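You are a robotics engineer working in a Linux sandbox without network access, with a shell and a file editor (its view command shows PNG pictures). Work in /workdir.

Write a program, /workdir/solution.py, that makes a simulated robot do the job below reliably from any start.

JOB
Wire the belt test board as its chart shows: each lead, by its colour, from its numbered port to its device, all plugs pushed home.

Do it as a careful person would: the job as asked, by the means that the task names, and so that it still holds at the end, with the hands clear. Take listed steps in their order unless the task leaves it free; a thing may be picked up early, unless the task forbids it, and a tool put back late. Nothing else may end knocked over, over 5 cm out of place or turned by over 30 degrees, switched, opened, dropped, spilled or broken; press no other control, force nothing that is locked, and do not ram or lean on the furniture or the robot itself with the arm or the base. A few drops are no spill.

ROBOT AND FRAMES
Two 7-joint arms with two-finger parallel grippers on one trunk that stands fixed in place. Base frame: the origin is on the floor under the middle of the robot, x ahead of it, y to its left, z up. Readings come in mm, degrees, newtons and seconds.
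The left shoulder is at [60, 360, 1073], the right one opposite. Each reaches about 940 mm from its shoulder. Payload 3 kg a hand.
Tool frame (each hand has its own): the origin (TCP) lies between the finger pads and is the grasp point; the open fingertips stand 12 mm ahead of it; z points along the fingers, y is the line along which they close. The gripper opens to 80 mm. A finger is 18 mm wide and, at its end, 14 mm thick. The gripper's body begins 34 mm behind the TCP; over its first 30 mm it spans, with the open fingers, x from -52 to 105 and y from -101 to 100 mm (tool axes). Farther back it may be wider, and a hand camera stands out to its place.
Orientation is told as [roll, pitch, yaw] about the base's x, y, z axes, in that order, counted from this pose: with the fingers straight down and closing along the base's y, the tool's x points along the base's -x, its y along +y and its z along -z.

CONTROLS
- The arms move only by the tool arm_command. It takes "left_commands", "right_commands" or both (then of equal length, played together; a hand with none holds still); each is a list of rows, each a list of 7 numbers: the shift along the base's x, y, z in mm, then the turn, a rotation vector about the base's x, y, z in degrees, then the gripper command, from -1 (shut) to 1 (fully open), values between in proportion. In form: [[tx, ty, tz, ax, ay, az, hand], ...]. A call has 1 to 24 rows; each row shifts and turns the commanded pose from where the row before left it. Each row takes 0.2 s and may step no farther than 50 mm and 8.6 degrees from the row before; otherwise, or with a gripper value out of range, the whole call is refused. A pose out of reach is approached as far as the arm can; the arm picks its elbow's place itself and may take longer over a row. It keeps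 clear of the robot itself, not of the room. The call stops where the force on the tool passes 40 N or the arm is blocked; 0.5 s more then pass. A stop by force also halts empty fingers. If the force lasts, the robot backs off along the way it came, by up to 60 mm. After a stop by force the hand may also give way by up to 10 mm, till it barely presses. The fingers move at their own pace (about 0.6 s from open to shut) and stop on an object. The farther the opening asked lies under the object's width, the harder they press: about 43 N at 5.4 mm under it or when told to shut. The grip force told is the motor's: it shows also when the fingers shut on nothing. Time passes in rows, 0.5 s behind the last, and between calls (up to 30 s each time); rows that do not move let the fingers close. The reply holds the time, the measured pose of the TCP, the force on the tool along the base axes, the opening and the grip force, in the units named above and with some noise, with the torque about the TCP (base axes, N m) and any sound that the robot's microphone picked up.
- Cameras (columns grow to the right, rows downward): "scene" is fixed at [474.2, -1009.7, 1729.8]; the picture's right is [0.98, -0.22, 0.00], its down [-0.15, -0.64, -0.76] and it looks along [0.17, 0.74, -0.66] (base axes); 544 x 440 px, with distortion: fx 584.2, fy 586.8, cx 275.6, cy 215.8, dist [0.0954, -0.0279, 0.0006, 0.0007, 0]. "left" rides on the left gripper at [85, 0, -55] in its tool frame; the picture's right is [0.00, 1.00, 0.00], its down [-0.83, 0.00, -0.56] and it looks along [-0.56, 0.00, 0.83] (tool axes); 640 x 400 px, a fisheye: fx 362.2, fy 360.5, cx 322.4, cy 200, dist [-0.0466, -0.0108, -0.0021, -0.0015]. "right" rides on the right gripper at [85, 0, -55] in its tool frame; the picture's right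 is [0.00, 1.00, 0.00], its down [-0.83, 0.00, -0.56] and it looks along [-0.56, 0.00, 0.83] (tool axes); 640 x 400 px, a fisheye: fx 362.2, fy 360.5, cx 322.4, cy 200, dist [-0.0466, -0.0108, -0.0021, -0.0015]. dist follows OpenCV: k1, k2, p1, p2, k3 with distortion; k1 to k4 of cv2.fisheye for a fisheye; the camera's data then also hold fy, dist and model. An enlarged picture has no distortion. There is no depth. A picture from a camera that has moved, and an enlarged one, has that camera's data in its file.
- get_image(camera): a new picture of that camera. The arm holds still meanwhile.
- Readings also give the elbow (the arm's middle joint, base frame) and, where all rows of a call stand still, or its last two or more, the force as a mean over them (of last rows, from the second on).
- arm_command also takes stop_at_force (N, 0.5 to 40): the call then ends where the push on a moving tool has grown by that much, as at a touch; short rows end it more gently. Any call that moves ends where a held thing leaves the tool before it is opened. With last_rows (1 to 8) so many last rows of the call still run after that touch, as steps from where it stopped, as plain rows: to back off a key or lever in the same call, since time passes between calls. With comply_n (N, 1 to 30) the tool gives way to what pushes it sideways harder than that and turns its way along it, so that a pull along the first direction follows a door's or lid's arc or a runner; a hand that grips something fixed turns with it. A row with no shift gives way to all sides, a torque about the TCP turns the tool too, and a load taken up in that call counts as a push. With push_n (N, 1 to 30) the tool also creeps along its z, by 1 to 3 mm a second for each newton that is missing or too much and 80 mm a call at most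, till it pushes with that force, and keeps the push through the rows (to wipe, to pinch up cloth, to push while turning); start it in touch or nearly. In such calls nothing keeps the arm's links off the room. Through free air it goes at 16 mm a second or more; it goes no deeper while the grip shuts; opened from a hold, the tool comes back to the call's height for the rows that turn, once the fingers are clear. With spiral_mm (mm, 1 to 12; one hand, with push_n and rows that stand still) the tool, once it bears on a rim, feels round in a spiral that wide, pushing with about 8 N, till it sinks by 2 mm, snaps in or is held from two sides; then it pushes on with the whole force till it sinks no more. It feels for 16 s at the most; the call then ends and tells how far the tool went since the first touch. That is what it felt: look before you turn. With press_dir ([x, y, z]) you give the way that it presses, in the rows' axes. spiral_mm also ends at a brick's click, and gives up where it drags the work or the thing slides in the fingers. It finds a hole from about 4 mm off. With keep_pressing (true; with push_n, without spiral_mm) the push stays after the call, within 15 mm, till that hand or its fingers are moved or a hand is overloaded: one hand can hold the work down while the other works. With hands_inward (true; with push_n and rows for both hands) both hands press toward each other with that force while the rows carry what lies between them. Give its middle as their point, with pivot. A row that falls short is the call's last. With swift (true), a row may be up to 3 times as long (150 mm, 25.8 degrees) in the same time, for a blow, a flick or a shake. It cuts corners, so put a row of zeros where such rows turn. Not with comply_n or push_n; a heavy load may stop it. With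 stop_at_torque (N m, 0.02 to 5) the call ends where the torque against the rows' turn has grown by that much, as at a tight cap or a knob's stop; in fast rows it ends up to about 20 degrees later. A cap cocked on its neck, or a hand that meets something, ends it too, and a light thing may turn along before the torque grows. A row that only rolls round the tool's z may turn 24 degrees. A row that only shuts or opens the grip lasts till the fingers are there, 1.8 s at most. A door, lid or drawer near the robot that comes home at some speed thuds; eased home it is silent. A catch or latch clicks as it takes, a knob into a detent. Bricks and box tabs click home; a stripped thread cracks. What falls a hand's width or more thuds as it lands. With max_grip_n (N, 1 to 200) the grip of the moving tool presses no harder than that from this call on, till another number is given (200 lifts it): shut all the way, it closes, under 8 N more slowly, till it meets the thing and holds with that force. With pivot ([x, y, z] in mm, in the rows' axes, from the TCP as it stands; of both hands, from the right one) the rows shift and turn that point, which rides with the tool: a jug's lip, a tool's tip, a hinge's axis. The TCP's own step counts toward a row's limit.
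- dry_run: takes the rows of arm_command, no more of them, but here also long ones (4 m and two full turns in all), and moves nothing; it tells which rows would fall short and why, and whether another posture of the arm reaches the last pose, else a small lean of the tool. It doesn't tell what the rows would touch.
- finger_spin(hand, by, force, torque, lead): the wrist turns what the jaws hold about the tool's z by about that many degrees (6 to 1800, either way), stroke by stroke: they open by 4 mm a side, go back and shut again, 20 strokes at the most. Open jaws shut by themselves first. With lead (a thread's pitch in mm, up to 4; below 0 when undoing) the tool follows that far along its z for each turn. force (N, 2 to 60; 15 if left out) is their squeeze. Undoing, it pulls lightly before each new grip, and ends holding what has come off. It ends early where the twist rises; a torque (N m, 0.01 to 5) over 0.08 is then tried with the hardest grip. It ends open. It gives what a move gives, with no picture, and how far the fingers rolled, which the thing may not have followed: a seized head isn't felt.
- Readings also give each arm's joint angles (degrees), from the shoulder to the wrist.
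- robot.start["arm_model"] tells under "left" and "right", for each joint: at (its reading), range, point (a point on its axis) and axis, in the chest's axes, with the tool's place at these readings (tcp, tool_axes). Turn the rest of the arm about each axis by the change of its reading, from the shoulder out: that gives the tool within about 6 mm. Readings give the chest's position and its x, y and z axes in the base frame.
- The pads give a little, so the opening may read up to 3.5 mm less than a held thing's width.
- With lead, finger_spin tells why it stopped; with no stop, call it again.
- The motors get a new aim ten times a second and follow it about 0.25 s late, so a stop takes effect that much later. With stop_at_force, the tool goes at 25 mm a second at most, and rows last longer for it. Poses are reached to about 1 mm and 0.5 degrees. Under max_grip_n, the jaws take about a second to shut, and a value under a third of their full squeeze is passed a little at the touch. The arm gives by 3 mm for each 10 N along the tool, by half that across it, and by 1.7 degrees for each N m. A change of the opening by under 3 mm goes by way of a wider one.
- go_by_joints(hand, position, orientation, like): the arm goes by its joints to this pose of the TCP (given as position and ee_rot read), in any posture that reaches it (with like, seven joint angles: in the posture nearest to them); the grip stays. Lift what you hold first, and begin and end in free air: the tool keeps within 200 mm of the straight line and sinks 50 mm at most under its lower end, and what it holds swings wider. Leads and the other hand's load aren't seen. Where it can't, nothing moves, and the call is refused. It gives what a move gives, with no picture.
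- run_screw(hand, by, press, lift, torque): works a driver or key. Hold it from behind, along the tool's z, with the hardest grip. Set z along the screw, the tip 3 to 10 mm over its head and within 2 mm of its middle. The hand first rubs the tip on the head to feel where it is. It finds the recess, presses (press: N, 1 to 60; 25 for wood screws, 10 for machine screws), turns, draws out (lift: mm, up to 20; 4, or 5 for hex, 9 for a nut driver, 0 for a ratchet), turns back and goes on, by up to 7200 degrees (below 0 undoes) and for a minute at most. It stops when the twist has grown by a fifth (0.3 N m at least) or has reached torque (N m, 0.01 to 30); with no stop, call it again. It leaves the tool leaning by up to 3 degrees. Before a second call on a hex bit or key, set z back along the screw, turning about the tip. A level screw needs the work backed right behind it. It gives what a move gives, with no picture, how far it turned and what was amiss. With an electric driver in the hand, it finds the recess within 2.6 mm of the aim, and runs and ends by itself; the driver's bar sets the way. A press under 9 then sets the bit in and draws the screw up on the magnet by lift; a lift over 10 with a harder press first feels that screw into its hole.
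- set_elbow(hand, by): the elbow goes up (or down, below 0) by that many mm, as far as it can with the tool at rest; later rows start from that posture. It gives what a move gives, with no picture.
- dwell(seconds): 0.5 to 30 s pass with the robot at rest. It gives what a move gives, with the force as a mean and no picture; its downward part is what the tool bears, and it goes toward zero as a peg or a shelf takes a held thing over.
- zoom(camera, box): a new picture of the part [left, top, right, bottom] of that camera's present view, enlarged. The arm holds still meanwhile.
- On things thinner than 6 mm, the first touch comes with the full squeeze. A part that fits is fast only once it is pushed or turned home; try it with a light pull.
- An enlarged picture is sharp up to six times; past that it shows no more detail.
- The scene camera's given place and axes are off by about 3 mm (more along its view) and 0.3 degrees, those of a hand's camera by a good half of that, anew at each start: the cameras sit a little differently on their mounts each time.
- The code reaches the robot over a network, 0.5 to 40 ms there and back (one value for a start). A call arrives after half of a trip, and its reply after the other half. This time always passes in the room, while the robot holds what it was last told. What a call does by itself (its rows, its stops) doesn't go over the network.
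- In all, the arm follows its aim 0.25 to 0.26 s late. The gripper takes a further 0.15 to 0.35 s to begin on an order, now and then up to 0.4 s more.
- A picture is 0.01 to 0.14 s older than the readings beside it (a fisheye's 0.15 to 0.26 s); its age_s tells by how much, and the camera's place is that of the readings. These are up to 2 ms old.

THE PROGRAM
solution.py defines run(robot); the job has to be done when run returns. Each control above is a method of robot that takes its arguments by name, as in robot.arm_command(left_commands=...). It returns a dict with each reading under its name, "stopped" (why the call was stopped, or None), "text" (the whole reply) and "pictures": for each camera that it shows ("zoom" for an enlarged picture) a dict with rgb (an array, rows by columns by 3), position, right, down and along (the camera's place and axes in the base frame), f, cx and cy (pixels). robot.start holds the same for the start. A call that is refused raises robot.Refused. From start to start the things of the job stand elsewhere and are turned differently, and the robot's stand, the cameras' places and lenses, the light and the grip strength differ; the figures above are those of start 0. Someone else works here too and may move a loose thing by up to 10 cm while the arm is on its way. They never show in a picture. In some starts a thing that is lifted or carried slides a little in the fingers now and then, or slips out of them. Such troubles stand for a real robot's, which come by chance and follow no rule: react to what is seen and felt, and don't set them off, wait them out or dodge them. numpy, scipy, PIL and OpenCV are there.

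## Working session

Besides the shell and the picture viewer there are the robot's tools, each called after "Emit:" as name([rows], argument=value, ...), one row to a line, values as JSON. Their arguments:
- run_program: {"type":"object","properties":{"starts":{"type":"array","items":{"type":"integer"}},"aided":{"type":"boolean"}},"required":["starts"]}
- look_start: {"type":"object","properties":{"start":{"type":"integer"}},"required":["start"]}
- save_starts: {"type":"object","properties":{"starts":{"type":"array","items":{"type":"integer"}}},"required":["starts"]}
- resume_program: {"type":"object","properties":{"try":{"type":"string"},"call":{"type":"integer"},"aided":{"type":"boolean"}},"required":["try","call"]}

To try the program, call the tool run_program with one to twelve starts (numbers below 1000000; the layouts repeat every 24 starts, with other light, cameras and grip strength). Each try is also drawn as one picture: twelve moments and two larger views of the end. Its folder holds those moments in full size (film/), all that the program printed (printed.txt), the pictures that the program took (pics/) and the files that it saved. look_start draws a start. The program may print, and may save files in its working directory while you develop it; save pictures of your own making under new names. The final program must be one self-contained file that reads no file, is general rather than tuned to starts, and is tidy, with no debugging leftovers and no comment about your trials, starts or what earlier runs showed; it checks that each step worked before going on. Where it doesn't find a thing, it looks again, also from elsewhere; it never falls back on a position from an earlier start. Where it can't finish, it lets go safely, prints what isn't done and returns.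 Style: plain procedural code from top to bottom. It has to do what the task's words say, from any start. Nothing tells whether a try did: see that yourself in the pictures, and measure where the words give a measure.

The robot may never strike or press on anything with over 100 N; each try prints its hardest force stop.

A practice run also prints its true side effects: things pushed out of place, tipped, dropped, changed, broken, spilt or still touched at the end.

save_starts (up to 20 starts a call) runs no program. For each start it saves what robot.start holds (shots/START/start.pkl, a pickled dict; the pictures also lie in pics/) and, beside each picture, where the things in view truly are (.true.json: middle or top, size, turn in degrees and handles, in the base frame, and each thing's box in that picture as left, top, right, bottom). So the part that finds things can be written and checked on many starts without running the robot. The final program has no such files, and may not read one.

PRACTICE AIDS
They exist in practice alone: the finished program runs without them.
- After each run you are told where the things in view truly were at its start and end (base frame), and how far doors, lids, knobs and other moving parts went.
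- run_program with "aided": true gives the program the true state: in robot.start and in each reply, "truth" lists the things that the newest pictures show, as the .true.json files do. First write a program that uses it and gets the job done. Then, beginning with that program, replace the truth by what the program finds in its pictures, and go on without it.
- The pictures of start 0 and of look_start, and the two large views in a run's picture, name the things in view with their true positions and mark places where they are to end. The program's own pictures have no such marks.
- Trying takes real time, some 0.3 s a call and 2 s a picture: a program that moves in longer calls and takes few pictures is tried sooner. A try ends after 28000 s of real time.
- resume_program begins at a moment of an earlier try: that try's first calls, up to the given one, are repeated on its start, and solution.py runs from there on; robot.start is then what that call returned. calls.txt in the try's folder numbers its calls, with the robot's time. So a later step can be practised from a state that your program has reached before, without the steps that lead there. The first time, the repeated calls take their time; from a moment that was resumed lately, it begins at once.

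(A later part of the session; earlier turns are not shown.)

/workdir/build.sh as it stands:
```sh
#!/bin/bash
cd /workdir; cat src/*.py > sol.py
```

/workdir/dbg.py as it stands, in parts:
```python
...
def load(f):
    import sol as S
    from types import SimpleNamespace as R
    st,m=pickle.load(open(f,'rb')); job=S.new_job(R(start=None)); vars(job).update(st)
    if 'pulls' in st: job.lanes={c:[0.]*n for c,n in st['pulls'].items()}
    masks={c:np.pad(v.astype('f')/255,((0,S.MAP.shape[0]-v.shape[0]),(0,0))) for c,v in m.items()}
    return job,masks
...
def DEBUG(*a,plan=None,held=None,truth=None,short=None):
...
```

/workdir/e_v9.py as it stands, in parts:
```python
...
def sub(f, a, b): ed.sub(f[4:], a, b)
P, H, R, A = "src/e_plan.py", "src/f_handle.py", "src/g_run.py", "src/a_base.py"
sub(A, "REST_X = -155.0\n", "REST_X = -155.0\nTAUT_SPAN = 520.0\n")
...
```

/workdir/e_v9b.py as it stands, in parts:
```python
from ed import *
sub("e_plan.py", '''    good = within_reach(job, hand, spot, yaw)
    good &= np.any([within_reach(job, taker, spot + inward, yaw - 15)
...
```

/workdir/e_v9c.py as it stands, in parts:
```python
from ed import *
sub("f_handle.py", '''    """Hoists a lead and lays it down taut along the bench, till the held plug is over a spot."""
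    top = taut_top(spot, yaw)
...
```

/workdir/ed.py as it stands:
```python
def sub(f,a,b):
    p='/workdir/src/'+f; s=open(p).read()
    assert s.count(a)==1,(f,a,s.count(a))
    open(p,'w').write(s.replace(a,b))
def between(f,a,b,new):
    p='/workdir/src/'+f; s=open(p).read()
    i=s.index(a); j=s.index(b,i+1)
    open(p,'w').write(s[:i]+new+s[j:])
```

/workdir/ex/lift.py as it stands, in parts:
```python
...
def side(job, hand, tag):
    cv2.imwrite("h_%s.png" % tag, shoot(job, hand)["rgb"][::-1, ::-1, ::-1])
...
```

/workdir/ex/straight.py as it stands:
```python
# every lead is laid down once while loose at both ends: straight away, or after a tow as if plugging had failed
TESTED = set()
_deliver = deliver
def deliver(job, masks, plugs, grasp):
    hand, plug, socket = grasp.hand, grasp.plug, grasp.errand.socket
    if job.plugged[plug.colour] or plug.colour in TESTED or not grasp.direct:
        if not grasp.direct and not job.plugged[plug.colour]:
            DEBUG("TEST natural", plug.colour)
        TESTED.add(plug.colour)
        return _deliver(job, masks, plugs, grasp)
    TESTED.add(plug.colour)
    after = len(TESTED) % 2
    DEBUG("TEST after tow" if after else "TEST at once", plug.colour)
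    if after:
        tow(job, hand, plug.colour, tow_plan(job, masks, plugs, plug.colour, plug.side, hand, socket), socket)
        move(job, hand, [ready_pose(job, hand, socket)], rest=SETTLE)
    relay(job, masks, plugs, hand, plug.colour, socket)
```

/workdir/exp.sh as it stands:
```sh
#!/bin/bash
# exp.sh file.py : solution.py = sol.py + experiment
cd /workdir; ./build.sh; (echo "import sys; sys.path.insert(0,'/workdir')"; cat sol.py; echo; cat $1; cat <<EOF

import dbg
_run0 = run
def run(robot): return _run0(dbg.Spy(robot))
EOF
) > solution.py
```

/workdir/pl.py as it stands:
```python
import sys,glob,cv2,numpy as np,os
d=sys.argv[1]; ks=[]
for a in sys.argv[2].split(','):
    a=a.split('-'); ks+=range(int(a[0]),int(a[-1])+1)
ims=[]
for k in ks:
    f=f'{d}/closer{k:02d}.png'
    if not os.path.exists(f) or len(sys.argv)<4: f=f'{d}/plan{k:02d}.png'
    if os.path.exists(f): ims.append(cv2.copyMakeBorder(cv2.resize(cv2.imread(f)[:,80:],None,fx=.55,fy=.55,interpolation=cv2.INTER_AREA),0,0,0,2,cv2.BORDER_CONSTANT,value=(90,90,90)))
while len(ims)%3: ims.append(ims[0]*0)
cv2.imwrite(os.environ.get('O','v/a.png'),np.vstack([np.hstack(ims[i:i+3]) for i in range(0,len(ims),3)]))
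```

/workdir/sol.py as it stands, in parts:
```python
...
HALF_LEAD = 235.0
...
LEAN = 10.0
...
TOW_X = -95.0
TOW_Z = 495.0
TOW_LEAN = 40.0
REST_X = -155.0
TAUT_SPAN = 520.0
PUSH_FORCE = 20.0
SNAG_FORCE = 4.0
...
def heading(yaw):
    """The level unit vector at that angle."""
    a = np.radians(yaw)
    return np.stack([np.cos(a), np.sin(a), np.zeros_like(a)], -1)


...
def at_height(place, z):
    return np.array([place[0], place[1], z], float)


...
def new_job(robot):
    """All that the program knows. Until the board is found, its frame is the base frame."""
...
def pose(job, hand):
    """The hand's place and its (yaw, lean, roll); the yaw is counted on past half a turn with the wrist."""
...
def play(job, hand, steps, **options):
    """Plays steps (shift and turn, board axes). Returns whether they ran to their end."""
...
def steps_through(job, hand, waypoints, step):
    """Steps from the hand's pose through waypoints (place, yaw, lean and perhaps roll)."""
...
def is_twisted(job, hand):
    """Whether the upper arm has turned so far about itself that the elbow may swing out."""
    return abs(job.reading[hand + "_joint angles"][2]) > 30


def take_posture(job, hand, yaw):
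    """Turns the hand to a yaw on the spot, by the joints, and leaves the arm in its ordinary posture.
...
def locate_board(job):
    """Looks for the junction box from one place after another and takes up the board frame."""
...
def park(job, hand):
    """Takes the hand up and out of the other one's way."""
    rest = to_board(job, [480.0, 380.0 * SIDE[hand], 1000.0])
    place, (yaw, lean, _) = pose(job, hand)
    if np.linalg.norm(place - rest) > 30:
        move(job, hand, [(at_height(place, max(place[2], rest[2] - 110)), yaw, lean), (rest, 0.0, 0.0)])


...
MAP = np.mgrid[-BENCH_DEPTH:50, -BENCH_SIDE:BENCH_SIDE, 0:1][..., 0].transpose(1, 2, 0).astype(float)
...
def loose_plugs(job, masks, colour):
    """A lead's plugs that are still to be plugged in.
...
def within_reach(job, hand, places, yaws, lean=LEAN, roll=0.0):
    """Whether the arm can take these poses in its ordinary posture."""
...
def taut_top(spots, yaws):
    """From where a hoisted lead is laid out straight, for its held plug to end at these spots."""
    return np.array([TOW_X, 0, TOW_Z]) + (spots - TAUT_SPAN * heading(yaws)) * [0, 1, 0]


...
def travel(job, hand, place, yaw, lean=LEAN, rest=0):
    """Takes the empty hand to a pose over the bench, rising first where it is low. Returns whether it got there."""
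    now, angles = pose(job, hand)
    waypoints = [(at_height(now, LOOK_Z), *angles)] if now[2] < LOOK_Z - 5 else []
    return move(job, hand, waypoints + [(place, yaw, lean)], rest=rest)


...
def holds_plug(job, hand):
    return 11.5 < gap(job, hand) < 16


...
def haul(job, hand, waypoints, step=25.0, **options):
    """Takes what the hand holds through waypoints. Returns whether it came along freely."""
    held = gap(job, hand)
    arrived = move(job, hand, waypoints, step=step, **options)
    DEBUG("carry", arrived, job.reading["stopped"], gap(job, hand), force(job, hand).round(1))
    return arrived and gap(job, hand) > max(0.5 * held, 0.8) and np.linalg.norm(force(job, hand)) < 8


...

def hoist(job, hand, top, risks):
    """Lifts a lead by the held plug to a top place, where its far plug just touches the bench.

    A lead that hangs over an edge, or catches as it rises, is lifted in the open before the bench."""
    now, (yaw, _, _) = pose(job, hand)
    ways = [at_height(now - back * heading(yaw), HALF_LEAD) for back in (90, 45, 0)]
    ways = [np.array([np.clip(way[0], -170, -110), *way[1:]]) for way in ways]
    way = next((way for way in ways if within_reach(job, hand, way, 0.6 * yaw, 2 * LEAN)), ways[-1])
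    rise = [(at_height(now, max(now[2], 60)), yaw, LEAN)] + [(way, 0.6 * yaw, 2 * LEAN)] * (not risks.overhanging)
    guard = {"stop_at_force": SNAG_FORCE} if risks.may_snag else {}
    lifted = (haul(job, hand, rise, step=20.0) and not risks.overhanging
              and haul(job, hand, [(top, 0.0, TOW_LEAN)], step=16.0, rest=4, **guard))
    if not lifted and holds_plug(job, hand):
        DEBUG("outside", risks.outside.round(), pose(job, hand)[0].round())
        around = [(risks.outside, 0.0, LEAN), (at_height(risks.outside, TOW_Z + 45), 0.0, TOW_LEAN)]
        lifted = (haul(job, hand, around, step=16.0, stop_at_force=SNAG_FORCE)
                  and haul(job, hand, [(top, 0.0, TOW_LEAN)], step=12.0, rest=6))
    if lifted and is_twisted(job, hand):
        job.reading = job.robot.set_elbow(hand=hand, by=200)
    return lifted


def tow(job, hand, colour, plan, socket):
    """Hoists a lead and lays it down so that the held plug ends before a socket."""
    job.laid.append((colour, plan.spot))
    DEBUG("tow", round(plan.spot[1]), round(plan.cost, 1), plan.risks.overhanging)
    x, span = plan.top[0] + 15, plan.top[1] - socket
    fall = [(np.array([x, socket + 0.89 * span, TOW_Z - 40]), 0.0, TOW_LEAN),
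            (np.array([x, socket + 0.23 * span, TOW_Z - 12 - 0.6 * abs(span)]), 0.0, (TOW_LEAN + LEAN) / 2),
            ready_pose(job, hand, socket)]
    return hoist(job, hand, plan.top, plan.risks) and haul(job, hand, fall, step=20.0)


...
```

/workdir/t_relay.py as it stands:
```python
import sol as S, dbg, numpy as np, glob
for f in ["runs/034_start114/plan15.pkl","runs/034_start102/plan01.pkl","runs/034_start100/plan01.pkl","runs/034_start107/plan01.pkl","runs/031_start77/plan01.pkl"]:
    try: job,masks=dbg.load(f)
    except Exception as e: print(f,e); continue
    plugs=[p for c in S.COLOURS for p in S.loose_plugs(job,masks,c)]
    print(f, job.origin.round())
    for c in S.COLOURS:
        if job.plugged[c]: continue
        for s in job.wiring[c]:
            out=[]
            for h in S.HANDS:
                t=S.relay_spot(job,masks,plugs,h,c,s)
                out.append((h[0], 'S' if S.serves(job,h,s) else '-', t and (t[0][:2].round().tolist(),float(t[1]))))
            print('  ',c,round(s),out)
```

View /workdir/v/b.png

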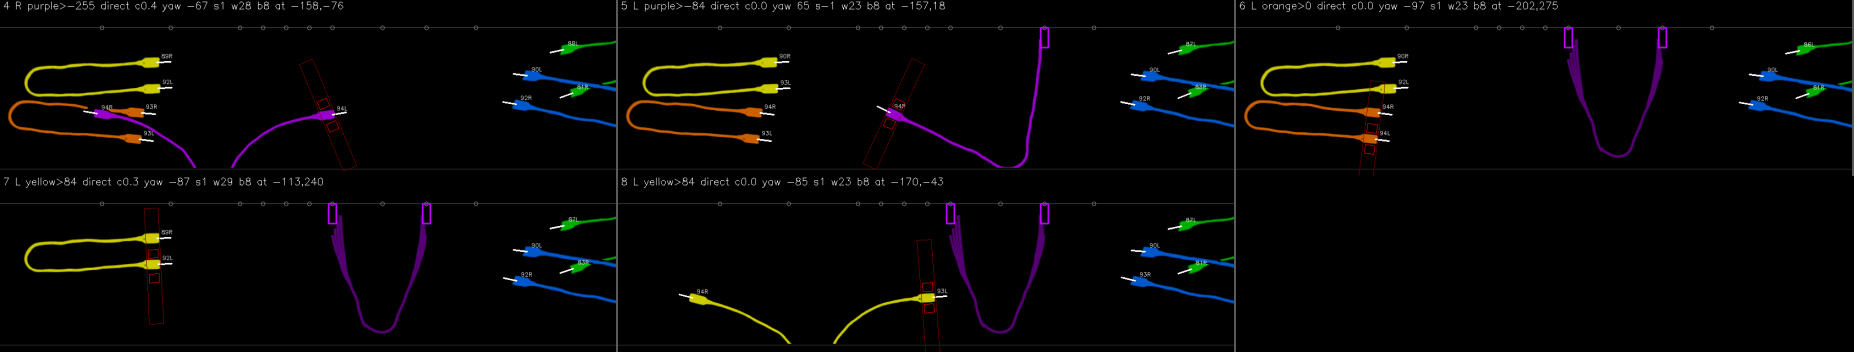

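View /workdir/v/a.png

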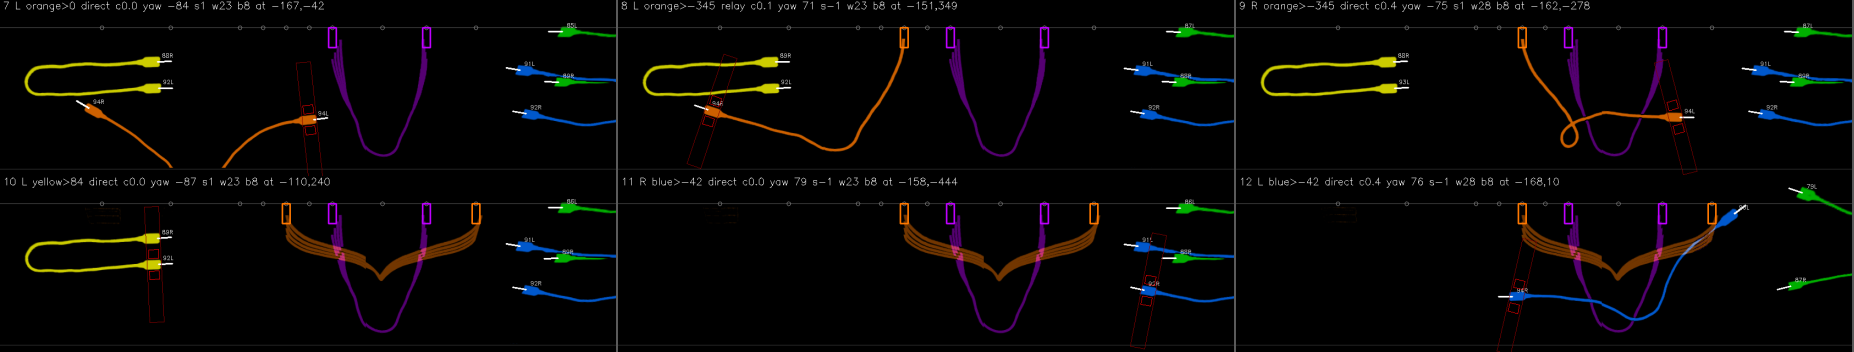

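View /workdir/runs/035_start18/film/07_371s.png

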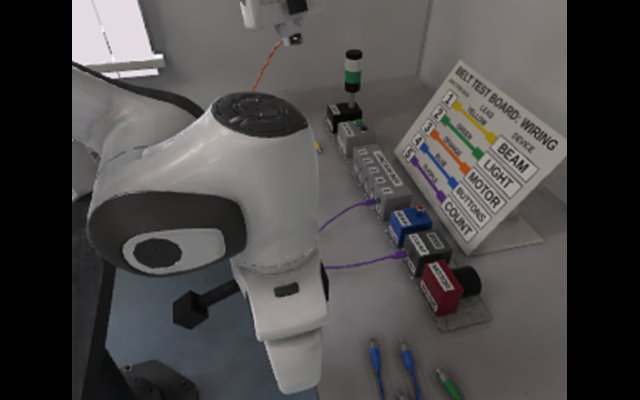

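```bash
cd /workdir && cat > t_lay.py <<'EOF'
import sol as S, dbg, numpy as np, glob, re, sys, cv2
tiles=[]
for d in sorted(glob.glob('runs/%s_*'%sys.argv[1])):
    lines=open(d+'/log.txt').read().split('\n'); n=0; cur=None
    for i,l in enumerate(lines):
        if l.startswith('closer'): side=re.search(r' s(-?1) ',l); side=side and int(side[1]); hand=l.split()[6]
        if l.startswith('TEST'): cur=l.split()[1],l.split()[-1]; spot=None
        if l.startswith('spot') and cur: spot=[float(x) for x in re.findall(r'-?\d+\.\d*',l.replace('float64',''))]
        if l.startswith('plan') and cur:
            n=int(l.split()[1]); job,masks=dbg.load('%s/plan%02d.pkl'%(d,n)); c=cur[1]
            ps=S.loose_plugs(job,masks,c) if masks[c].max()>.5 else []
            pts=S.MAP[masks[c]>.5]
            ps=sorted(ps,key=lambda p:abs(p.place[1]-spot[1])) if spot else ps
            print(d[9:],n,cur,hand,'s',side,'spot',spot and (spot[0],spot[1],spot[3]),'rel',spot and side*int(-np.sign(spot[3])),'minx',pts[:,0].min() if len(pts) else None,[(p.place[:2].round().astype(int).tolist(),int(p.yaw)) for p in ps])
            cur=None
EOF
python3 t_lay.py 035 | sort -k11,11 -s | sed 's/[(),]//g; s/\[//g; s/\]//g; s/\.0//g'
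```

```text
start100 7 'at' 'yellow' L s 1 spot -172 -48 -90 rel 1 minx -254 -169 -48 -90 -153 349 47
start100 13 'after' 'orange' L s 1 spot -172 -128 -90 rel 1 minx -254 -167 -133 -82 -155 299 76
start102 4 'after' 'purple' R s 1 spot -160 -304 -90 rel 1 minx -254 -160 -313 -61 -181 116 71
start102 7 'at' 'orange' L s 1 spot -172 -48 -90 rel 1 minx -254 -167 -49 -89 -211 435 85
start102 12 'after' 'yellow' L s 1 spot -172 -48 -90 rel 1 minx -254 -176 -54 -77 -173 387 73
start104 5 'after' 'purple' R s 1 spot -160 -352 -90 rel 1 minx -254 -157 -344 -90 -175 41 39
start104 8 'at' 'orange' L s 1 spot -172 -48 -90 rel 1 minx -254 -168 -46 -89 -93 370 63
start104 12 'after' 'yellow' L s 1 spot -172 -48 -90 rel 1 minx -254 -170 -58 -84 -157 367 66
start107 4 'after' 'purple' R s 1 spot -160 -304 -90 rel 1 minx -254 -152 -308 -84 -147 121 71
start107 7 'at' 'orange' L s 1 spot -172 -48 -90 rel 1 minx -254 -169 -52 -85 -160 372 73
start107 12 'after' 'yellow' L s 1 spot -172 -48 -90 rel 1 minx -254 -171 -50 -88 -164 365 60
start113 4 'after' 'purple' R s 1 spot -160 -352 -90 rel 1 minx -254 -158 -358 -82 -147 74 73
start113 8 'at' 'orange' L s 1 spot -172 -48 -90 rel 1 minx -254 -174 -49 -105 -187 277 13
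start113 12 'after' 'yellow' L s 1 spot -172 -48 -90 rel 1 minx -254 -172 -48 -87 -176 377 57
start114 4 'after' 'purple' L s 1 spot -160 -80 -90 rel 1 minx -254 -155 -84 -85 -160 352 71
start114 7 'at' 'orange' L s 1 spot -172 -48 -90 rel 1 minx -254 -167 -50 -84 -146 359 60
start114 11 'after' 'yellow' L s 1 spot -172 -48 -90 rel 1 minx None 
start117 5 'after' 'purple' R s 1 spot -160 -352 -90 rel 1 minx -254 -159 -359 -85 -153 78 69
start117 8 'at' 'orange' L s 1 spot -172 -48 -90 rel 1 minx -213 -175 -51 -90 -88 423 68
start117 12 'after' 'yellow' L s 1 spot -172 -48 -90 rel 1 minx -254 -170 -53 -84 -152 363 64
start119 4 'after' 'purple' R s 1 spot -160 -304 -90 rel 1 minx -254 -160 -308 -84 -150 108 60
start119 7 'at' 'orange' L s 1 spot -172 -48 -90 rel 1 minx -254 -171 -51 -89 -110 379 58
start119 11 'after' 'yellow' L s 1 spot -172 -48 -90 rel 1 minx -254 -169 -50 -77 -170 382 63
start18 4 'after' 'purple' L s 1 spot -160 -80 -90 rel 1 minx -254 -158 -84 -82 -156 344 81
start18 7 'at' 'orange' L s 1 spot -172 -48 -90 rel 1 minx None 
start18 8 'after' 'yellow' L s 1 spot -172 -48 -90 rel 1 minx -254 -170 -52 -85 -171 385 76
start42 4 'after' 'purple' L s 1 spot -160 -80 -90 rel 1 minx -254 -156 -82 -89 -159 354 73
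start42 7 'at' 'orange' L s 1 spot -172 -48 -90 rel 1 minx -254 -163 -48 -65 -137 324 45
start42 11 'after' 'yellow' L s 1 spot -172 -48 -90 rel 1 minx -254 -166 -51 -85 -160 375 77
start66 6 'at' 'yellow' L s 1 spot -172 -48 -90 rel 1 minx -254 -171 -52 -84 -136 374 68
start77 7 'at' 'yellow' L s 1 spot -172 -48 -90 rel 1 minx -254 -175 -53 -79 -164 371 65
start77 12 'after' 'orange' L s 1 spot -184 -144 -90 rel 1 minx -254 -187 -148 -81 -155 291 65
start100 3 'after' 'purple' R s 1 spot -160 0 90 rel -1 minx -177 -161 6 92 -168 -449 -85
start100 17 'at' 'green' R s -1 spot -172 48 90 rel 1 minx -254 -170 57 79 -113 -358 -55
start100 21 'after' 'blue' R s -1 spot -172 96 90 rel 1 minx -254 -86 69 52 -164 -335 -69
start102 16 'at' 'green' R s -1 spot -172 96 90 rel 1 minx -230 -173 101 90 -50 -324 -49
start102 22 'after' 'blue' R s -1 spot -172 96 90 rel 1 minx -254 -167 101 87 -165 -346 -74
start104 16 'at' 'green' R s -1 spot -172 48 90 rel 1 minx -254 -117 37 61 -152 -383 -68
start104 20 'after' 'blue' R s -1 spot -184 32 90 rel 1 minx -254 -186 36 72 -169 -392 -68
start107 16 'at' 'green' R s -1 spot -172 48 90 rel 1 minx -254 -87 23 63 -159 -392 -77
start107 20 'after' 'blue' R s -1 spot -184 0 90 rel 1 minx -254 -144 -3 68 -153 -420 -68
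start113 26 'at' 'green' R s -1 spot -172 48 90 rel 1 minx -254 -173 51 90 -172 -393 -76
start113 29 'after' 'blue' R s -1 spot -184 0 90 rel 1 minx -254 -136 3 69 -165 -413 -66
start114 12 'at' 'blue' R s -1 spot -172 16 90 rel 1 minx -212 -169 18 92 -18 -386 -52
start114 17 'natural' 'green' R s -1 spot -160 112 90 rel 1 minx -254 -158 117 90 -140 -322 -76
start117 16 'at' 'blue' R s 1 spot -172 16 90 rel -1 minx -211 -172 13 92 -204 -462 -101
start117 19 'after' 'green' R s -1 spot -172 224 90 rel 1 minx -254 -165 225 79 -173 -226 -85
start119 16 'at' 'green' R s -1 spot -172 48 90 rel 1 minx -254 -172 54 85 -143 -372 -68
start119 25 'after' 'blue' R s -1 spot -184 0 90 rel 1 minx -254 -182 4 87 -160 -422 -66
start18 11 'at' 'blue' R s -1 spot -172 48 90 rel 1 minx -254 -172 52 76 -175 -372 -71
start18 15 'natural' 'green' R s -1 spot -184 48 90 rel 1 minx -254 -186 51 85 -167 -397 -76
start42 14 'at' 'blue' R s -1 spot -172 48 90 rel 1 minx -254 -122 53 60 -92 -297 -42
start42 20 'natural' 'green' R s -1 spot -172 48 90 rel 1 minx -254 -124 42 64 -152 -381 -81
start42 21 'natural' 'green' R s 1 spot -184 96 90 rel -1 minx -241 -184 99 93 -234 -318 -105
start66 3 'after' 'purple' R s -1 spot -160 0 90 rel 1 minx -254 -161 4 76 -161 -432 -76
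start66 10 'after' 'orange' L s 1 spot -160 256 90 rel -1 minx -170 -162 258 106 -154 -48 -175
start66 14 'at' 'blue' R s -1 spot -172 16 90 rel 1 minx -254 -99 -50 -127 -166 -414 -69
start66 18 'natural' 'green' R s 1 spot -184 48 90 rel -1 minx -236 -191 48 85 -230 -410 -103
start77 4 'after' 'purple' R s 1 spot -160 0 90 rel -1 minx -211 -158 4 93 -204 -477 -104
start77 17 'at' 'green' R s -1 spot -172 96 90 rel 1 minx -254 -93 83 58 -170 -337 -71
start77 21 'after' 'blue' R s -1 spot -184 32 90 rel 1 minx -254 -142 31 66 -155 -390 -63
```

```bash
cd /workdir && grep -l blocked runs/0[2-3]*/log.txt; grep -h -A3 "^outside" runs/028_*/log.txt runs/034_*/log.txt runs/035_*/log.txt | grep "^outside\|ELBOW" | cut -c1-150 | head -50; ls ex; cat ex/$(ls -t ex | sed -n 2p) | head -40
```

```text
runs/024_start7/log.txt
runs/025_start30/log.txt
runs/025_start35/log.txt
runs/026_start47/log.txt
runs/035_start113/log.txt
outside [-314.   17.  130.] [-56.  -0.  60.]
outside [-314.  180.  130.] [-55.  84.  60.]
outside [-314. -240.  130.] [ -54. -256.   60.]
outside [-314. -244.  130.] [ -55. -255.   60.]
outside [-314.   16.  130.] [-56.   0.  59.]
outside [-314.  -40.  130.] [-55.  -0.  60.]
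outside [-314. -585.  130.] [-137. -502.   59.]
outside [-314. -234.  130.] [ -56. -256.   60.]
outside [-314.   80.  130.] [-208.  103.   61.]
outside [-314. -256.  130.] [ -55. -255.   60.]
outside [-314. -585.  130.] [-172. -380.   60.]
outside [-314.   13.  130.] [-55.   1.  60.]
outside [-314.   15.  130.] [-56.  -0.  60.]
outside [-314. -585.  130.] [ -24. -509.   60.]
outside [-314.   16.  130.] [-55.  -0.  59.]
outside [-314. -585.  130.] [-137. -499.   61.]
outside [-314. -255.  130.] [ -55. -256.   60.]
outside [-314. -244.  130.] [ -55. -255.   59.]
outside [-314.    9.  130.] [-54.  42.  60.]
outside [-314. -585.  130.] [ -51. -506.   61.]
outside [-314. -261.  130.] [ -55. -254.   60.]
outside [-314.  -57.  130.] [-56. -42.  59.]
outside [-314.   -9.  130.] [-56.  -2.  60.]
outside [-314. -585.  130.] [-108. -452.  406.]
outside [-314.   10.  130.] [-56.   1.  59.]
outside [-314. -254.  130.] [ -55. -256.   60.]
outside [-314. -585.  130.] [-107. -489.  412.]
outside [-314.  -85.  130.] [-56. -42.  60.]
outside [-314.   -5.  130.] [-56.   0.  60.]
outside [-314. -585.  130.] [-107. -489.  412.]
outside [-314.   47.  130.] [-55.  84.  60.]
ELBOW n369 arm_command [59.3, 431.7, 1394.1] [50.2, -368.0, 1398.9] [471.0, 48.2, 1278.7] [-0.1, -39.7, 0.1]
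outside [-314.   47.  130.] [-186.  294.  514.]
ELBOW n373 arm_command [107.0, 436.7, 1383.9] [50.2, -368.0, 1398.9] [470.3, 45.2, 1151.9] [-0.1, -30.5, 0.1]
ELBOW n374 arm_command [93.6, 449.8, 1383.9] [50.2, -368.0, 1398.9] [470.3, 45.3, 1278.4] [0.1, -39.8, 0.3]
outside [-314.  148.  130.] [-56.  83.  60.]
ELBOW n454 arm_command [10.0, 484.8, 1369.5] [46.4, -366.3, 1397.2] [469.4, 148.6, 1279.4] [-0.1, -40.1, 0.0]
outside [-314.  148.  130.] [-218.  288.  518.]
ELBOW n458 arm_command [34.2, 492.4, 1370.4] [46.4, -366.3, 1397.2] [471.0, 148.1, 1199.7] [-0.2, -33.8, 0.3]
ELBOW n459 arm_command [23.8, 495.8, 1370.2] [46.4, -366.3, 1397.2] [471.2, 148.5, 1278.5] [-0.4, -40.0, 0.7]
outside [-314. -585.  130.] [ -20. -501.   60.]
elbow.py
lift.py
lift2.py
straight.py
touch.py
tow1.py
def run(robot):
    job = new_job(robot)
    park(job, "right")
    locate_board(job)
    park(job, "left")
    hand = "right"
    rng = np.random.default_rng(int(abs(robot.start["left_position"][0] * 10)))
    travel(job, hand, np.array([-160.0, -510, 60]), 0.0)
    shown = 0
    for n in range(150):
        width, rate = ((14, 1.0), (14, 0.4), (28, 1.0))[n % 3]
        grip_width(job, hand, width)
        spot = np.array([rng.uniform(-220, -60), rng.uniform(-540, -500), GRASP_Z + 20])
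        yaw = rng.uniform(-20, 30)
        move(job, hand, [(spot, yaw, LEAN)], step=25.0)
        drop = pose(job, hand)[0][2] - GRASP_Z - 3.0
        play(job, hand, [[0, 0, -drop / 6, 0, 0, 0]] * 6 + [[0, 0, -rate, 0, 0, 0]] * int(7 / rate), stop_at_force=4.0)
        st = job.reading["stopped"] or ""
        DEBUG("touch", width, rate, "HIT" if "limit" in st else "soft" if st else "none", round(pose(job, hand)[0][2] - GRASP_Z, 2), force(job, hand).round(1), st[:200] if shown < 3 or "limit" in st else "")
        shown += 1
        play(job, hand, [[0, 0, 10, 0, 0, 0]])
```

```bash
cd /workdir && cat > ex/outside.py <<'EOF'
def traced(job, hand, waypoints, step):
    steps = steps_through(job, hand, waypoints, step); worst = []
    for i in range(0, len(steps), 6):
        play(job, hand, steps[i:i + 6]); worst.append(job.reading[hand + "_elbow"][1])
    return round(max(worst)), np.round(job.reading[hand + "_joint angles"]).astype(int).tolist()

def run(robot):
    job = new_job(robot)
    park(job, "right")
    locate_board(job)
    hand = "left"
    k = int(abs(robot.start["left_position"][0] * 10) + abs(robot.start["right_position"][1] * 10))
    job.origin[1] = 0.0
    for y in (47, 148, 300, -40):
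        for variant in VARIANTS:
            travel(job, hand, np.array([-100.0, 84, 130]), 0.0)
            take_posture(job, hand, 0.0)
            a = traced(job, hand, [(np.array([-314.0, y, 130]), 0.0, LEAN)], 30.0)
            lean = LEAN if variant in ("lean10", "both") else TOW_LEAN
            b = traced(job, hand, [(np.array([-314.0, y, 540]), 0.0, lean)], 16.0)
            m = None
            if variant in ("posture", "both"):
                take_posture(job, hand, 0.0)
                m = job.reading["left_elbow"][1], np.round(job.reading[hand + "_joint angles"]).astype(int).tolist()
            way = [(np.array([-95.0, 470, 495]), 0.0, TOW_LEAN)]
            if variant == "inward":
                way = [(np.array([-150.0, y, 535]), 0.0, TOW_LEAN)] + way
            c = traced(job, hand, way, 12.0)
            DEBUG("OUT", y, variant, a, b, m, c)
            travel(job, hand, np.array([-100.0, 200, 300]), 0.0)
VARIANTS = ("plain", "lean10", "posture", "inward", "both")
EOF
./exp.sh ex/outside.py
```

```text
(no output)
```

Emit:
run_program(starts=[18], aided=true)

```text
start 18: the program ran to its end; ended at 555 s after 342 calls; force stops 0; side effects: none; picture: runs/036_start18/film.png
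truly, at the start (base frame, mm): yellow lead middle [692.0, 475.0, 743.0]; yellow plug middle [674.0, 333.0, 747.0], turned 3.0 degrees; yellow plug middle [721.0, 335.0, 747.0], turned -178.0 degrees; green lead middle [692.0, -325.0, 744.0]; green plug middle [696.0, -182.0, 747.0], turned 169.0 degrees; green plug middle [743.0, -191.0, 747.0], turned 169.0 degrees; orange lead middle [620.0, 504.0, 743.0]; orange plug middle [582.0, 366.0, 747.0], turned -5.0 degrees; orange plug middle [629.0, 361.0, 747.0], turned 174.0 degrees; blue lead middle [684.0, -221.0, 743.0]; blue plug middle [679.0, -78.0, 747.0], turned 172.0 degrees; blue plug middle [727.0, -84.0, 747.0], turned 171.0 degrees; purple lead middle [676.0, 155.0, 743.0]; purple plug middle [575.0, 53.0, 747.0], turned -35.0 degrees; purple plug middle [614.0, 25.0, 747.0], turned 144.0 degrees
truly, at the end (base frame, mm): yellow lead middle [692.0, 475.0, 743.0]; yellow plug middle [674.0, 333.0, 747.0], turned 3.0 degrees; yellow plug middle [721.0, 335.0, 747.0], turned -178.0 degrees; green lead middle [692.0, -325.0, 744.0]; green plug middle [696.0, -182.0, 747.0], turned 169.0 degrees; green plug middle [743.0, -191.0, 747.0], turned 169.0 degrees; orange lead middle [620.0, 504.0, 743.0]; orange plug middle [582.0, 366.0, 747.0], turned -5.0 degrees; orange plug middle [629.0, 361.0, 747.0], turned 174.0 degrees; blue lead middle [684.0, -221.0, 743.0]; blue plug middle [679.0, -78.0, 747.0], turned 172.0 degrees; blue plug middle [727.0, -84.0, 747.0], turned 171.0 degrees; purple lead middle [676.0, 155.0, 743.0]; purple plug middle [575.0, 53.0, 747.0], turned -35.0 degrees; purple plug middle [614.0, 25.0, 747.0], turned 144.0 degrees; wiring chart middle [1023.0, 47.0, 873.0], turned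 -91.0 degrees
```

```bash
cd /workdir; grep "^OUT\|STOP" runs/036_start18/log.txt
```

```text
OUT 47 plain (266, [40, 12, -3, 140, -16, 21, 52]) (392, [41, -24, 3, 124, -32, 53, 57]) None (431, [49, -11, -57, 117, -4, 30, -8])
OUT 47 lean10 (270, [40, 13, -3, 139, -15, 20, 52]) (352, [38, -12, 2, 104, -6, 80, 40]) None (403, [29, -7, -38, 116, 4, 30, -13])
OUT 47 posture (264, [41, 13, -3, 139, -16, 21, 52]) (394, [41, -24, 2, 124, -32, 53, 57]) (376.4, [29, -25, 12, 125, -26, 51, 53]) (405, [29, -7, -38, 116, 4, 30, -13])
OUT 47 inward (263, [40, 13, -3, 139, -16, 20, 52]) (392, [41, -24, 3, 125, -32, 53, 58]) None (397, [29, -7, -38, 116, 4, 30, -13])
OUT 47 both (263, [40, 13, -3, 139, -15, 20, 51]) (353, [37, -12, 2, 104, -6, 80, 40]) (333.4, [21, -12, 16, 103, -3, 80, 37]) (378, [8, -6, -18, 116, 10, 30, -17])
OUT 148 plain (305, [32, 6, -5, 150, -15, 16, 41]) (415, [30, -36, 2, 135, -25, 48, 44]) None (422, [38, -8, -46, 117, 2, 30, -12])
OUT 148 lean10 (303, [31, 6, -5, 150, -15, 15, 41]) (390, [33, -22, -3, 114, -6, 79, 31]) None (400, [24, -7, -34, 117, 6, 30, -15])
OUT 148 posture (306, [32, 6, -6, 150, -16, 15, 42]) (418, [30, -36, 2, 135, -25, 48, 44]) (417.8, [30, -36, 2, 135, -25, 48, 44]) (424, [39, -9, -48, 117, 0, 30, -11])
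OUT 148 inward (302, [31, 6, -4, 150, -15, 14, 41]) (416, [30, -35, 2, 135, -26, 49, 44]) None (388, [21, -7, -31, 117, 6, 30, -15])
OUT 148 both (305, [31, 6, -5, 150, -15, 15, 40]) (391, [32, -22, -2, 114, -6, 79, 31]) (380.0, [29, -22, 0, 114, -5, 79, 30]) (391, [20, -6, -30, 116, 7, 30, -16])
OUT 300 plain (348, [14, 0, -6, 160, -7, 10, 15]) (401, [12, -47, -1, 145, -11, 44, 16]) None (396, [18, -7, -28, 117, 7, 30, -15])
OUT 300 lean10 (346, [13, 0, -6, 160, -6, 10, 14]) (394, [14, -31, -4, 121, -4, 80, 12]) None (388, [13, -7, -23, 117, 8, 30, -17])
OUT 300 posture (347, [13, 1, -6, 160, -6, 10, 14]) (399, [12, -47, -1, 144, -11, 45, 16]) (389.9, [10, -47, 0, 144, -9, 44, 15]) (391, [15, -6, -25, 116, 8, 30, -16])
OUT 300 inward (346, [15, 0, -7, 160, -6, 10, 14]) (398, [12, -47, -1, 144, -12, 45, 17]) None (382, [11, -6, -21, 117, 10, 30, -17])
OUT 300 both (348, [13, 0, -6, 160, -6, 10, 14]) (389, [14, -31, -4, 121, -4, 80, 12]) (388.5, [14, -31, -4, 121, -4, 80, 12]) (388, [13, -6, -22, 116, 9, 30, -16])
OUT -40 plain (236, [46, 20, -2, 127, -15, 26, 58]) (346, [49, -12, 3, 113, -35, 58, 65]) None (440, [55, -13, -63, 116, -10, 30, -4])
OUT -40 lean10 (236, [47, 20, -2, 127, -14, 26, 58]) (308, [44, -1, 2, 92, -7, 82, 47]) None (405, [32, -8, -42, 117, 3, 30, -12])
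OUT -40 posture (235, [47, 20, -2, 128, -15, 26, 58]) (343, [50, -11, 2, 111, -36, 59, 65]) (322.7, [17, -14, 31, 112, -27, 55, 60]) (382, [13, -6, -23, 116, 8, 30, -16])
OUT -40 inward (236, [47, 20, -2, 127, -15, 26, 58]) (349, [49, -12, 2, 113, -36, 58, 65]) None (393, [31, -7, -40, 116, 4, 30, -14])
OUT -40 both (237, [46, 20, -2, 127, -15, 26, 58]) (310, [44, -1, 3, 92, -7, 83, 47]) (302.9, [44, -1, 3, 91, -7, 83, 47]) (397, [28, -6, -37, 116, 6, 29, -14])
```

```bash
cd /workdir && cat > e_v9d.py <<'EOF'
from ed import *
sub("e_plan.py", '''    return np.array([TOW_X, 0, TOW_Z]) + (spots - TAUT_SPAN * heading(yaws)) * [0, 1, 0]
''', '''    return np.array([TAUT_X, 0, TOW_Z]) + (spots - TAUT_SPAN * heading(yaws)) * [0, 1, 0]
''')
sub("a_base.py", "TAUT_SPAN = 520.0\n", "TAUT_X = -30.0\nTAUT_SPAN = 520.0\n")
between("f_handle.py", "def hoist(", "def tow(", '''def hoist_outside(job, hand, top, outside):
    """Lifts a lead in the open before the bench and brings it in over the edge, to a top place."""
    DEBUG("outside", outside.round(), pose(job, hand)[0].round())
    if not haul(job, hand, [(outside, 0.0, LEAN)], step=16.0, stop_at_force=SNAG_FORCE):
        return False
    take_posture(job, hand, 0.0)
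    inside = np.array([REST_X, outside[1], TOW_Z + 40])
    return (haul(job, hand, [(at_height(outside, TOW_Z + 45), 0.0, TOW_LEAN)], step=16.0, stop_at_force=SNAG_FORCE)
            and haul(job, hand, [(inside, 0.0, TOW_LEAN), (top, 0.0, TOW_LEAN)], step=12.0, rest=6))


def hoist(job, hand, top, risks):
    """Lifts a lead by the held plug to a top place, where its far plug just touches the bench.

    A lead that hangs over an edge, or catches as it rises, goes round by the outside."""
    now, (yaw, _, _) = pose(job, hand)
    ways = [at_height(now - back * heading(yaw), HALF_LEAD) for back in (90, 45, 0)]
    ways = [np.array([np.clip(way[0], -170, -110), *way[1:]]) for way in ways]
    way = next((way for way in ways if within_reach(job, hand, way, 0.6 * yaw, 2 * LEAN)), ways[-1])
    rise = [(at_height(now, max(now[2], 60)), yaw, LEAN)] + [(way, 0.6 * yaw, 2 * LEAN)] * (not risks.overhanging)
    guard = {"stop_at_force": SNAG_FORCE} if risks.may_snag else {}
    lifted = (haul(job, hand, rise, step=20.0) and not risks.overhanging
              and haul(job, hand, [(top, 0.0, TOW_LEAN)], step=16.0, rest=4, **guard))
    lifted = lifted or holds_plug(job, hand) and hoist_outside(job, hand, top, risks.outside)
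    if lifted and is_twisted(job, hand):
        job.reading = job.robot.set_elbow(hand=hand, by=200)
    return lifted


''')
EOF
PYTHONPATH=. python3 e_v9d.py; ./build.sh; python3 t_relay.py 2>&1 | head -36; awk 'length>120' sol.py; W=400 ./L.sh 035 113 | sed -n 10,22p
```

```text
runs/034_start114/plan15.pkl [785.  99. 740.]
   green 42 [('l', 'S', ([-160.0, 336.0], 90.0)), ('r', '-', ([-184.0, 48.0], 90.0))]
   green 335 [('l', 'S', ([-160.0, 336.0], 90.0)), ('r', '-', ([-184.0, 48.0], 90.0))]
runs/034_start102/plan01.pkl [784. -50. 740.]
   orange 0 [('l', 'S', ([-172.0, -48.0], -90.0)), ('r', 'S', ([-172.0, 0.0], 90.0))]
   orange -345 [('l', '-', ([-160.0, -160.0], -90.0)), ('r', 'S', ([-172.0, 0.0], 90.0))]
   yellow 84 [('l', 'S', ([-172.0, -48.0], -90.0)), ('r', 'S', ([-172.0, 16.0], 90.0))]
   yellow -175 [('l', '-', ([-160.0, -160.0], -90.0)), ('r', 'S', ([-172.0, 0.0], 90.0))]
   green 42 [('l', 'S', ([-172.0, -48.0], -90.0)), ('r', 'S', ([-172.0, 16.0], 90.0))]
   green 335 [('l', 'S', ([-172.0, -48.0], -90.0)), ('r', '-', ([-124.0, 176.0], 90.0))]
   blue -42 [('l', 'S', ([-172.0, -96.0], -90.0)), ('r', 'S', ([-172.0, 0.0], 90.0))]
   blue 210 [('l', 'S', ([-172.0, -48.0], -90.0)), ('r', '-', ([-124.0, 176.0], 90.0))]
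   purple -84 [('l', '-', ([-160.0, -80.0], -90.0)), ('r', 'S', ([-160.0, 0.0], 90.0))]
   purple -255 [('l', '-', ([-160.0, -160.0], -90.0)), ('r', 'S', ([-160.0, 0.0], 90.0))]
runs/034_start100/plan01.pkl [784.   1. 740.]
   orange 0 [('l', 'S', ([-160.0, -144.0], -90.0)), ('r', 'S', ([-148.0, 96.0], 90.0))]
   orange -345 [('l', '-', ([-160.0, -192.0], -90.0)), ('r', 'S', ([-148.0, 96.0], 90.0))]
   yellow 84 [('l', 'S', ([-160.0, -144.0], -90.0)), ('r', 'S', ([-136.0, 128.0], 90.0))]
   yellow -175 [('l', '-', ([-160.0, -176.0], -90.0)), ('r', 'S', ([-148.0, 96.0], 90.0))]
   green 42 [('l', 'S', ([-160.0, -144.0], -90.0)), ('r', 'S', ([-148.0, 96.0], 90.0))]
   green 335 [('l', 'S', ([-160.0, -144.0], -90.0)), ('r', '-', ([-136.0, 128.0], 90.0))]
   blue -42 [('l', 'S', ([-160.0, -144.0], -90.0)), ('r', 'S', ([-148.0, 96.0], 90.0))]
   blue 210 [('l', 'S', ([-160.0, -144.0], -90.0)), ('r', '-', ([-136.0, 128.0], 90.0))]
   purple -84 [('l', 'S', ([-160.0, -128.0], -90.0)), ('r', 'S', ([-160.0, 0.0], 90.0))]
   purple -255 [('l', '-', ([-160.0, -192.0], -90.0)), ('r', 'S', ([-160.0, 0.0], 90.0))]
runs/034_start107/plan01.pkl [784. -49. 739.]
   orange 0 [('l', 'S', ([-160.0, -112.0], -90.0)), ('r', 'S', ([-172.0, 96.0], 90.0))]
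   orange -345 [('l', '-', ([-172.0, -176.0], -90.0)), ('r', 'S', ([-172.0, 96.0], 90.0))]
   yellow 84 [('l', 'S', ([-160.0, -112.0], -90.0)), ('r', 'S', ([-172.0, 96.0], 90.0))]
   yellow -175 [('l', '-', ([-160.0, -160.0], -90.0)), ('r', 'S', ([-172.0, 96.0], 90.0))]
   green 42 [('l', 'S', ([-160.0, -112.0], -90.0)), ('r', 'S', ([-172.0, 96.0], 90.0))]
   green 335 [('l', 'S', ([-160.0, -112.0], -90.0)), ('r', '-', ([-184.0, 288.0], 90.0))]
   blue -42 [('l', 'S', ([-160.0, -112.0], -90.0)), ('r', 'S', ([-172.0, 96.0], 90.0))]
   blue 210 [('l', 'S', ([-160.0, -112.0], -90.0)), ('r', '-', ([-184.0, 288.0], 90.0))]
   purple -84 [('l', '-', ([-160.0, -80.0], -90.0)), ('r', 'S', ([-160.0, 0.0], 90.0))]
   purple -255 [('l', '-', ([-172.0, -176.0], -90.0)), ('r', 'S', ([-160.0, 0.0], 90.0))]
9 t=456 R orange>-345 c0.0 yaw 20 s-1 w23 at -210,234 P
10 t=499 L yellow>shift - c3.6 yaw 18 s1 w32 b38 at -60,306 ;gap 2.8 ;shift [-119. 321. 14.] [-95. 349. 14.] 0.0
11 t=532 L yellow>84 c0.9 yaw -130 s1 w28 at -120,330 ;unwind left [ 33. 8. -26. 122. 5. 55. 4.] [ 6. 6. 2. 124. -4. 51. -80.] ;TEST after tow yellow ;tow 414 0.1 False >-172,-48,-90
12 t=616 L yellow>84 c0.0 yaw -87 s1 w23 at -172,-39 ;unwind left [ 23. 7. -16. 122. 3. 54. 5.] [ 4. 6. 4. 123. -4. 52. -51.] P
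13 t=661 L yellow>-175 relay c0.0 yaw 54 s-1 w23 at -184,345 >-160,176,90 N N ;anew yellow ;tow 414 2.1 True ;outside [-314. 47. 130.] [-55. 84. 60.] ;ELBOW n369 arm_command [59.3, 431.7, 1394.1] [50.2, -368.0, 1398.9] [471.0, 48.2, 1278.7] [-0.1, -39.7, 0.1] ;STOP n370 in row 24 (left hand): the arm was blocked (forearm on something outside [596.7, 294.6, 1251.5] [-0.3, -40.0, 0.4] ;ELBOW n370 ar
16 t=829 L yellow>84 c0.9 yaw -131 s-1 w28 at -183,3 ;unwind left [ 25. 8. -19. 122. 4. 55. 5.] [ 6. 6. 3. 124. -5. 51. -80.] P
17 t=880 L yellow>-175 relay c0.0 yaw 93 s1 w23 at -200,404 >-184,208,90 N N ;anew yellow ;tow 414 4.1 True ;outside [-314. 148. 130.] [-56. 83. 60.] ;ELBOW n454 arm_command [10.0, 484.8, 1369.5] [46.4, -366.3, 1397.2] [469.4, 148.6, 1279.4] [-0.1, -40.1, 0.0] ;STOP n455 in row 16 (left hand): the arm was blocked (forearm on something outside [565.5, 288.6, 1256.5] [0.3, -39.8, 0.0] ;ELBOW n455 ar
20 t=1044 L yellow>84 c1.2 yaw -70 s1 w44 at -162,-20 ;unwind left [ 30. 8. -23. 122. 4. 54. 4.] [ 4. 7. 4. 123. -3. 53. -39.] P N N ;anew yellow ;tow 364 4.8 False  0.99 ;P True
23 t=1156 L yellow>-175 relay c0.0 yaw 68 s-1 w23 at -129,356 >-208,240,90 ;unwind left [ 40. 8. -34. 122. 6. 54. 3.] [ 3. 7. 4. 122. -0. 54. 8.]
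24 t=1196 R yellow>-175 c0.0 yaw 87 s-1 w23 at -208,235 ;unwind right [ 5. 7. 2. 121. 0. 54. 7.] [ 2. 7. 6. 122. -4. 53. -51.] P
25 t=1238 R green>42 c0.0 yaw 95 s-1 w23 at -203,-448 ;unwind right [ 19. 8. -12. 121. 2. 55. 6.] [ 5. 7. 3. 123. -4. 52. -56.] ;TEST at once green >-172,48,90
26 t=1296 L green>335 c0.4 yaw 75 s-1 w28 at -172,42 ;tow -5 0.3 False P
27 t=1345 L green>42 c0.0 yaw -70 s1 w23 at -169,31 ;unwind left [ 17. 7. -10. 122. 2. 54. 6.] [ 4. 7. 4. 123. -4. 53. -40.] P
```

```bash
cd /workdir && python3 pl.py runs/035_start113 13-24; ./exp.sh ex/straight.py
```

```text
(no output)
```

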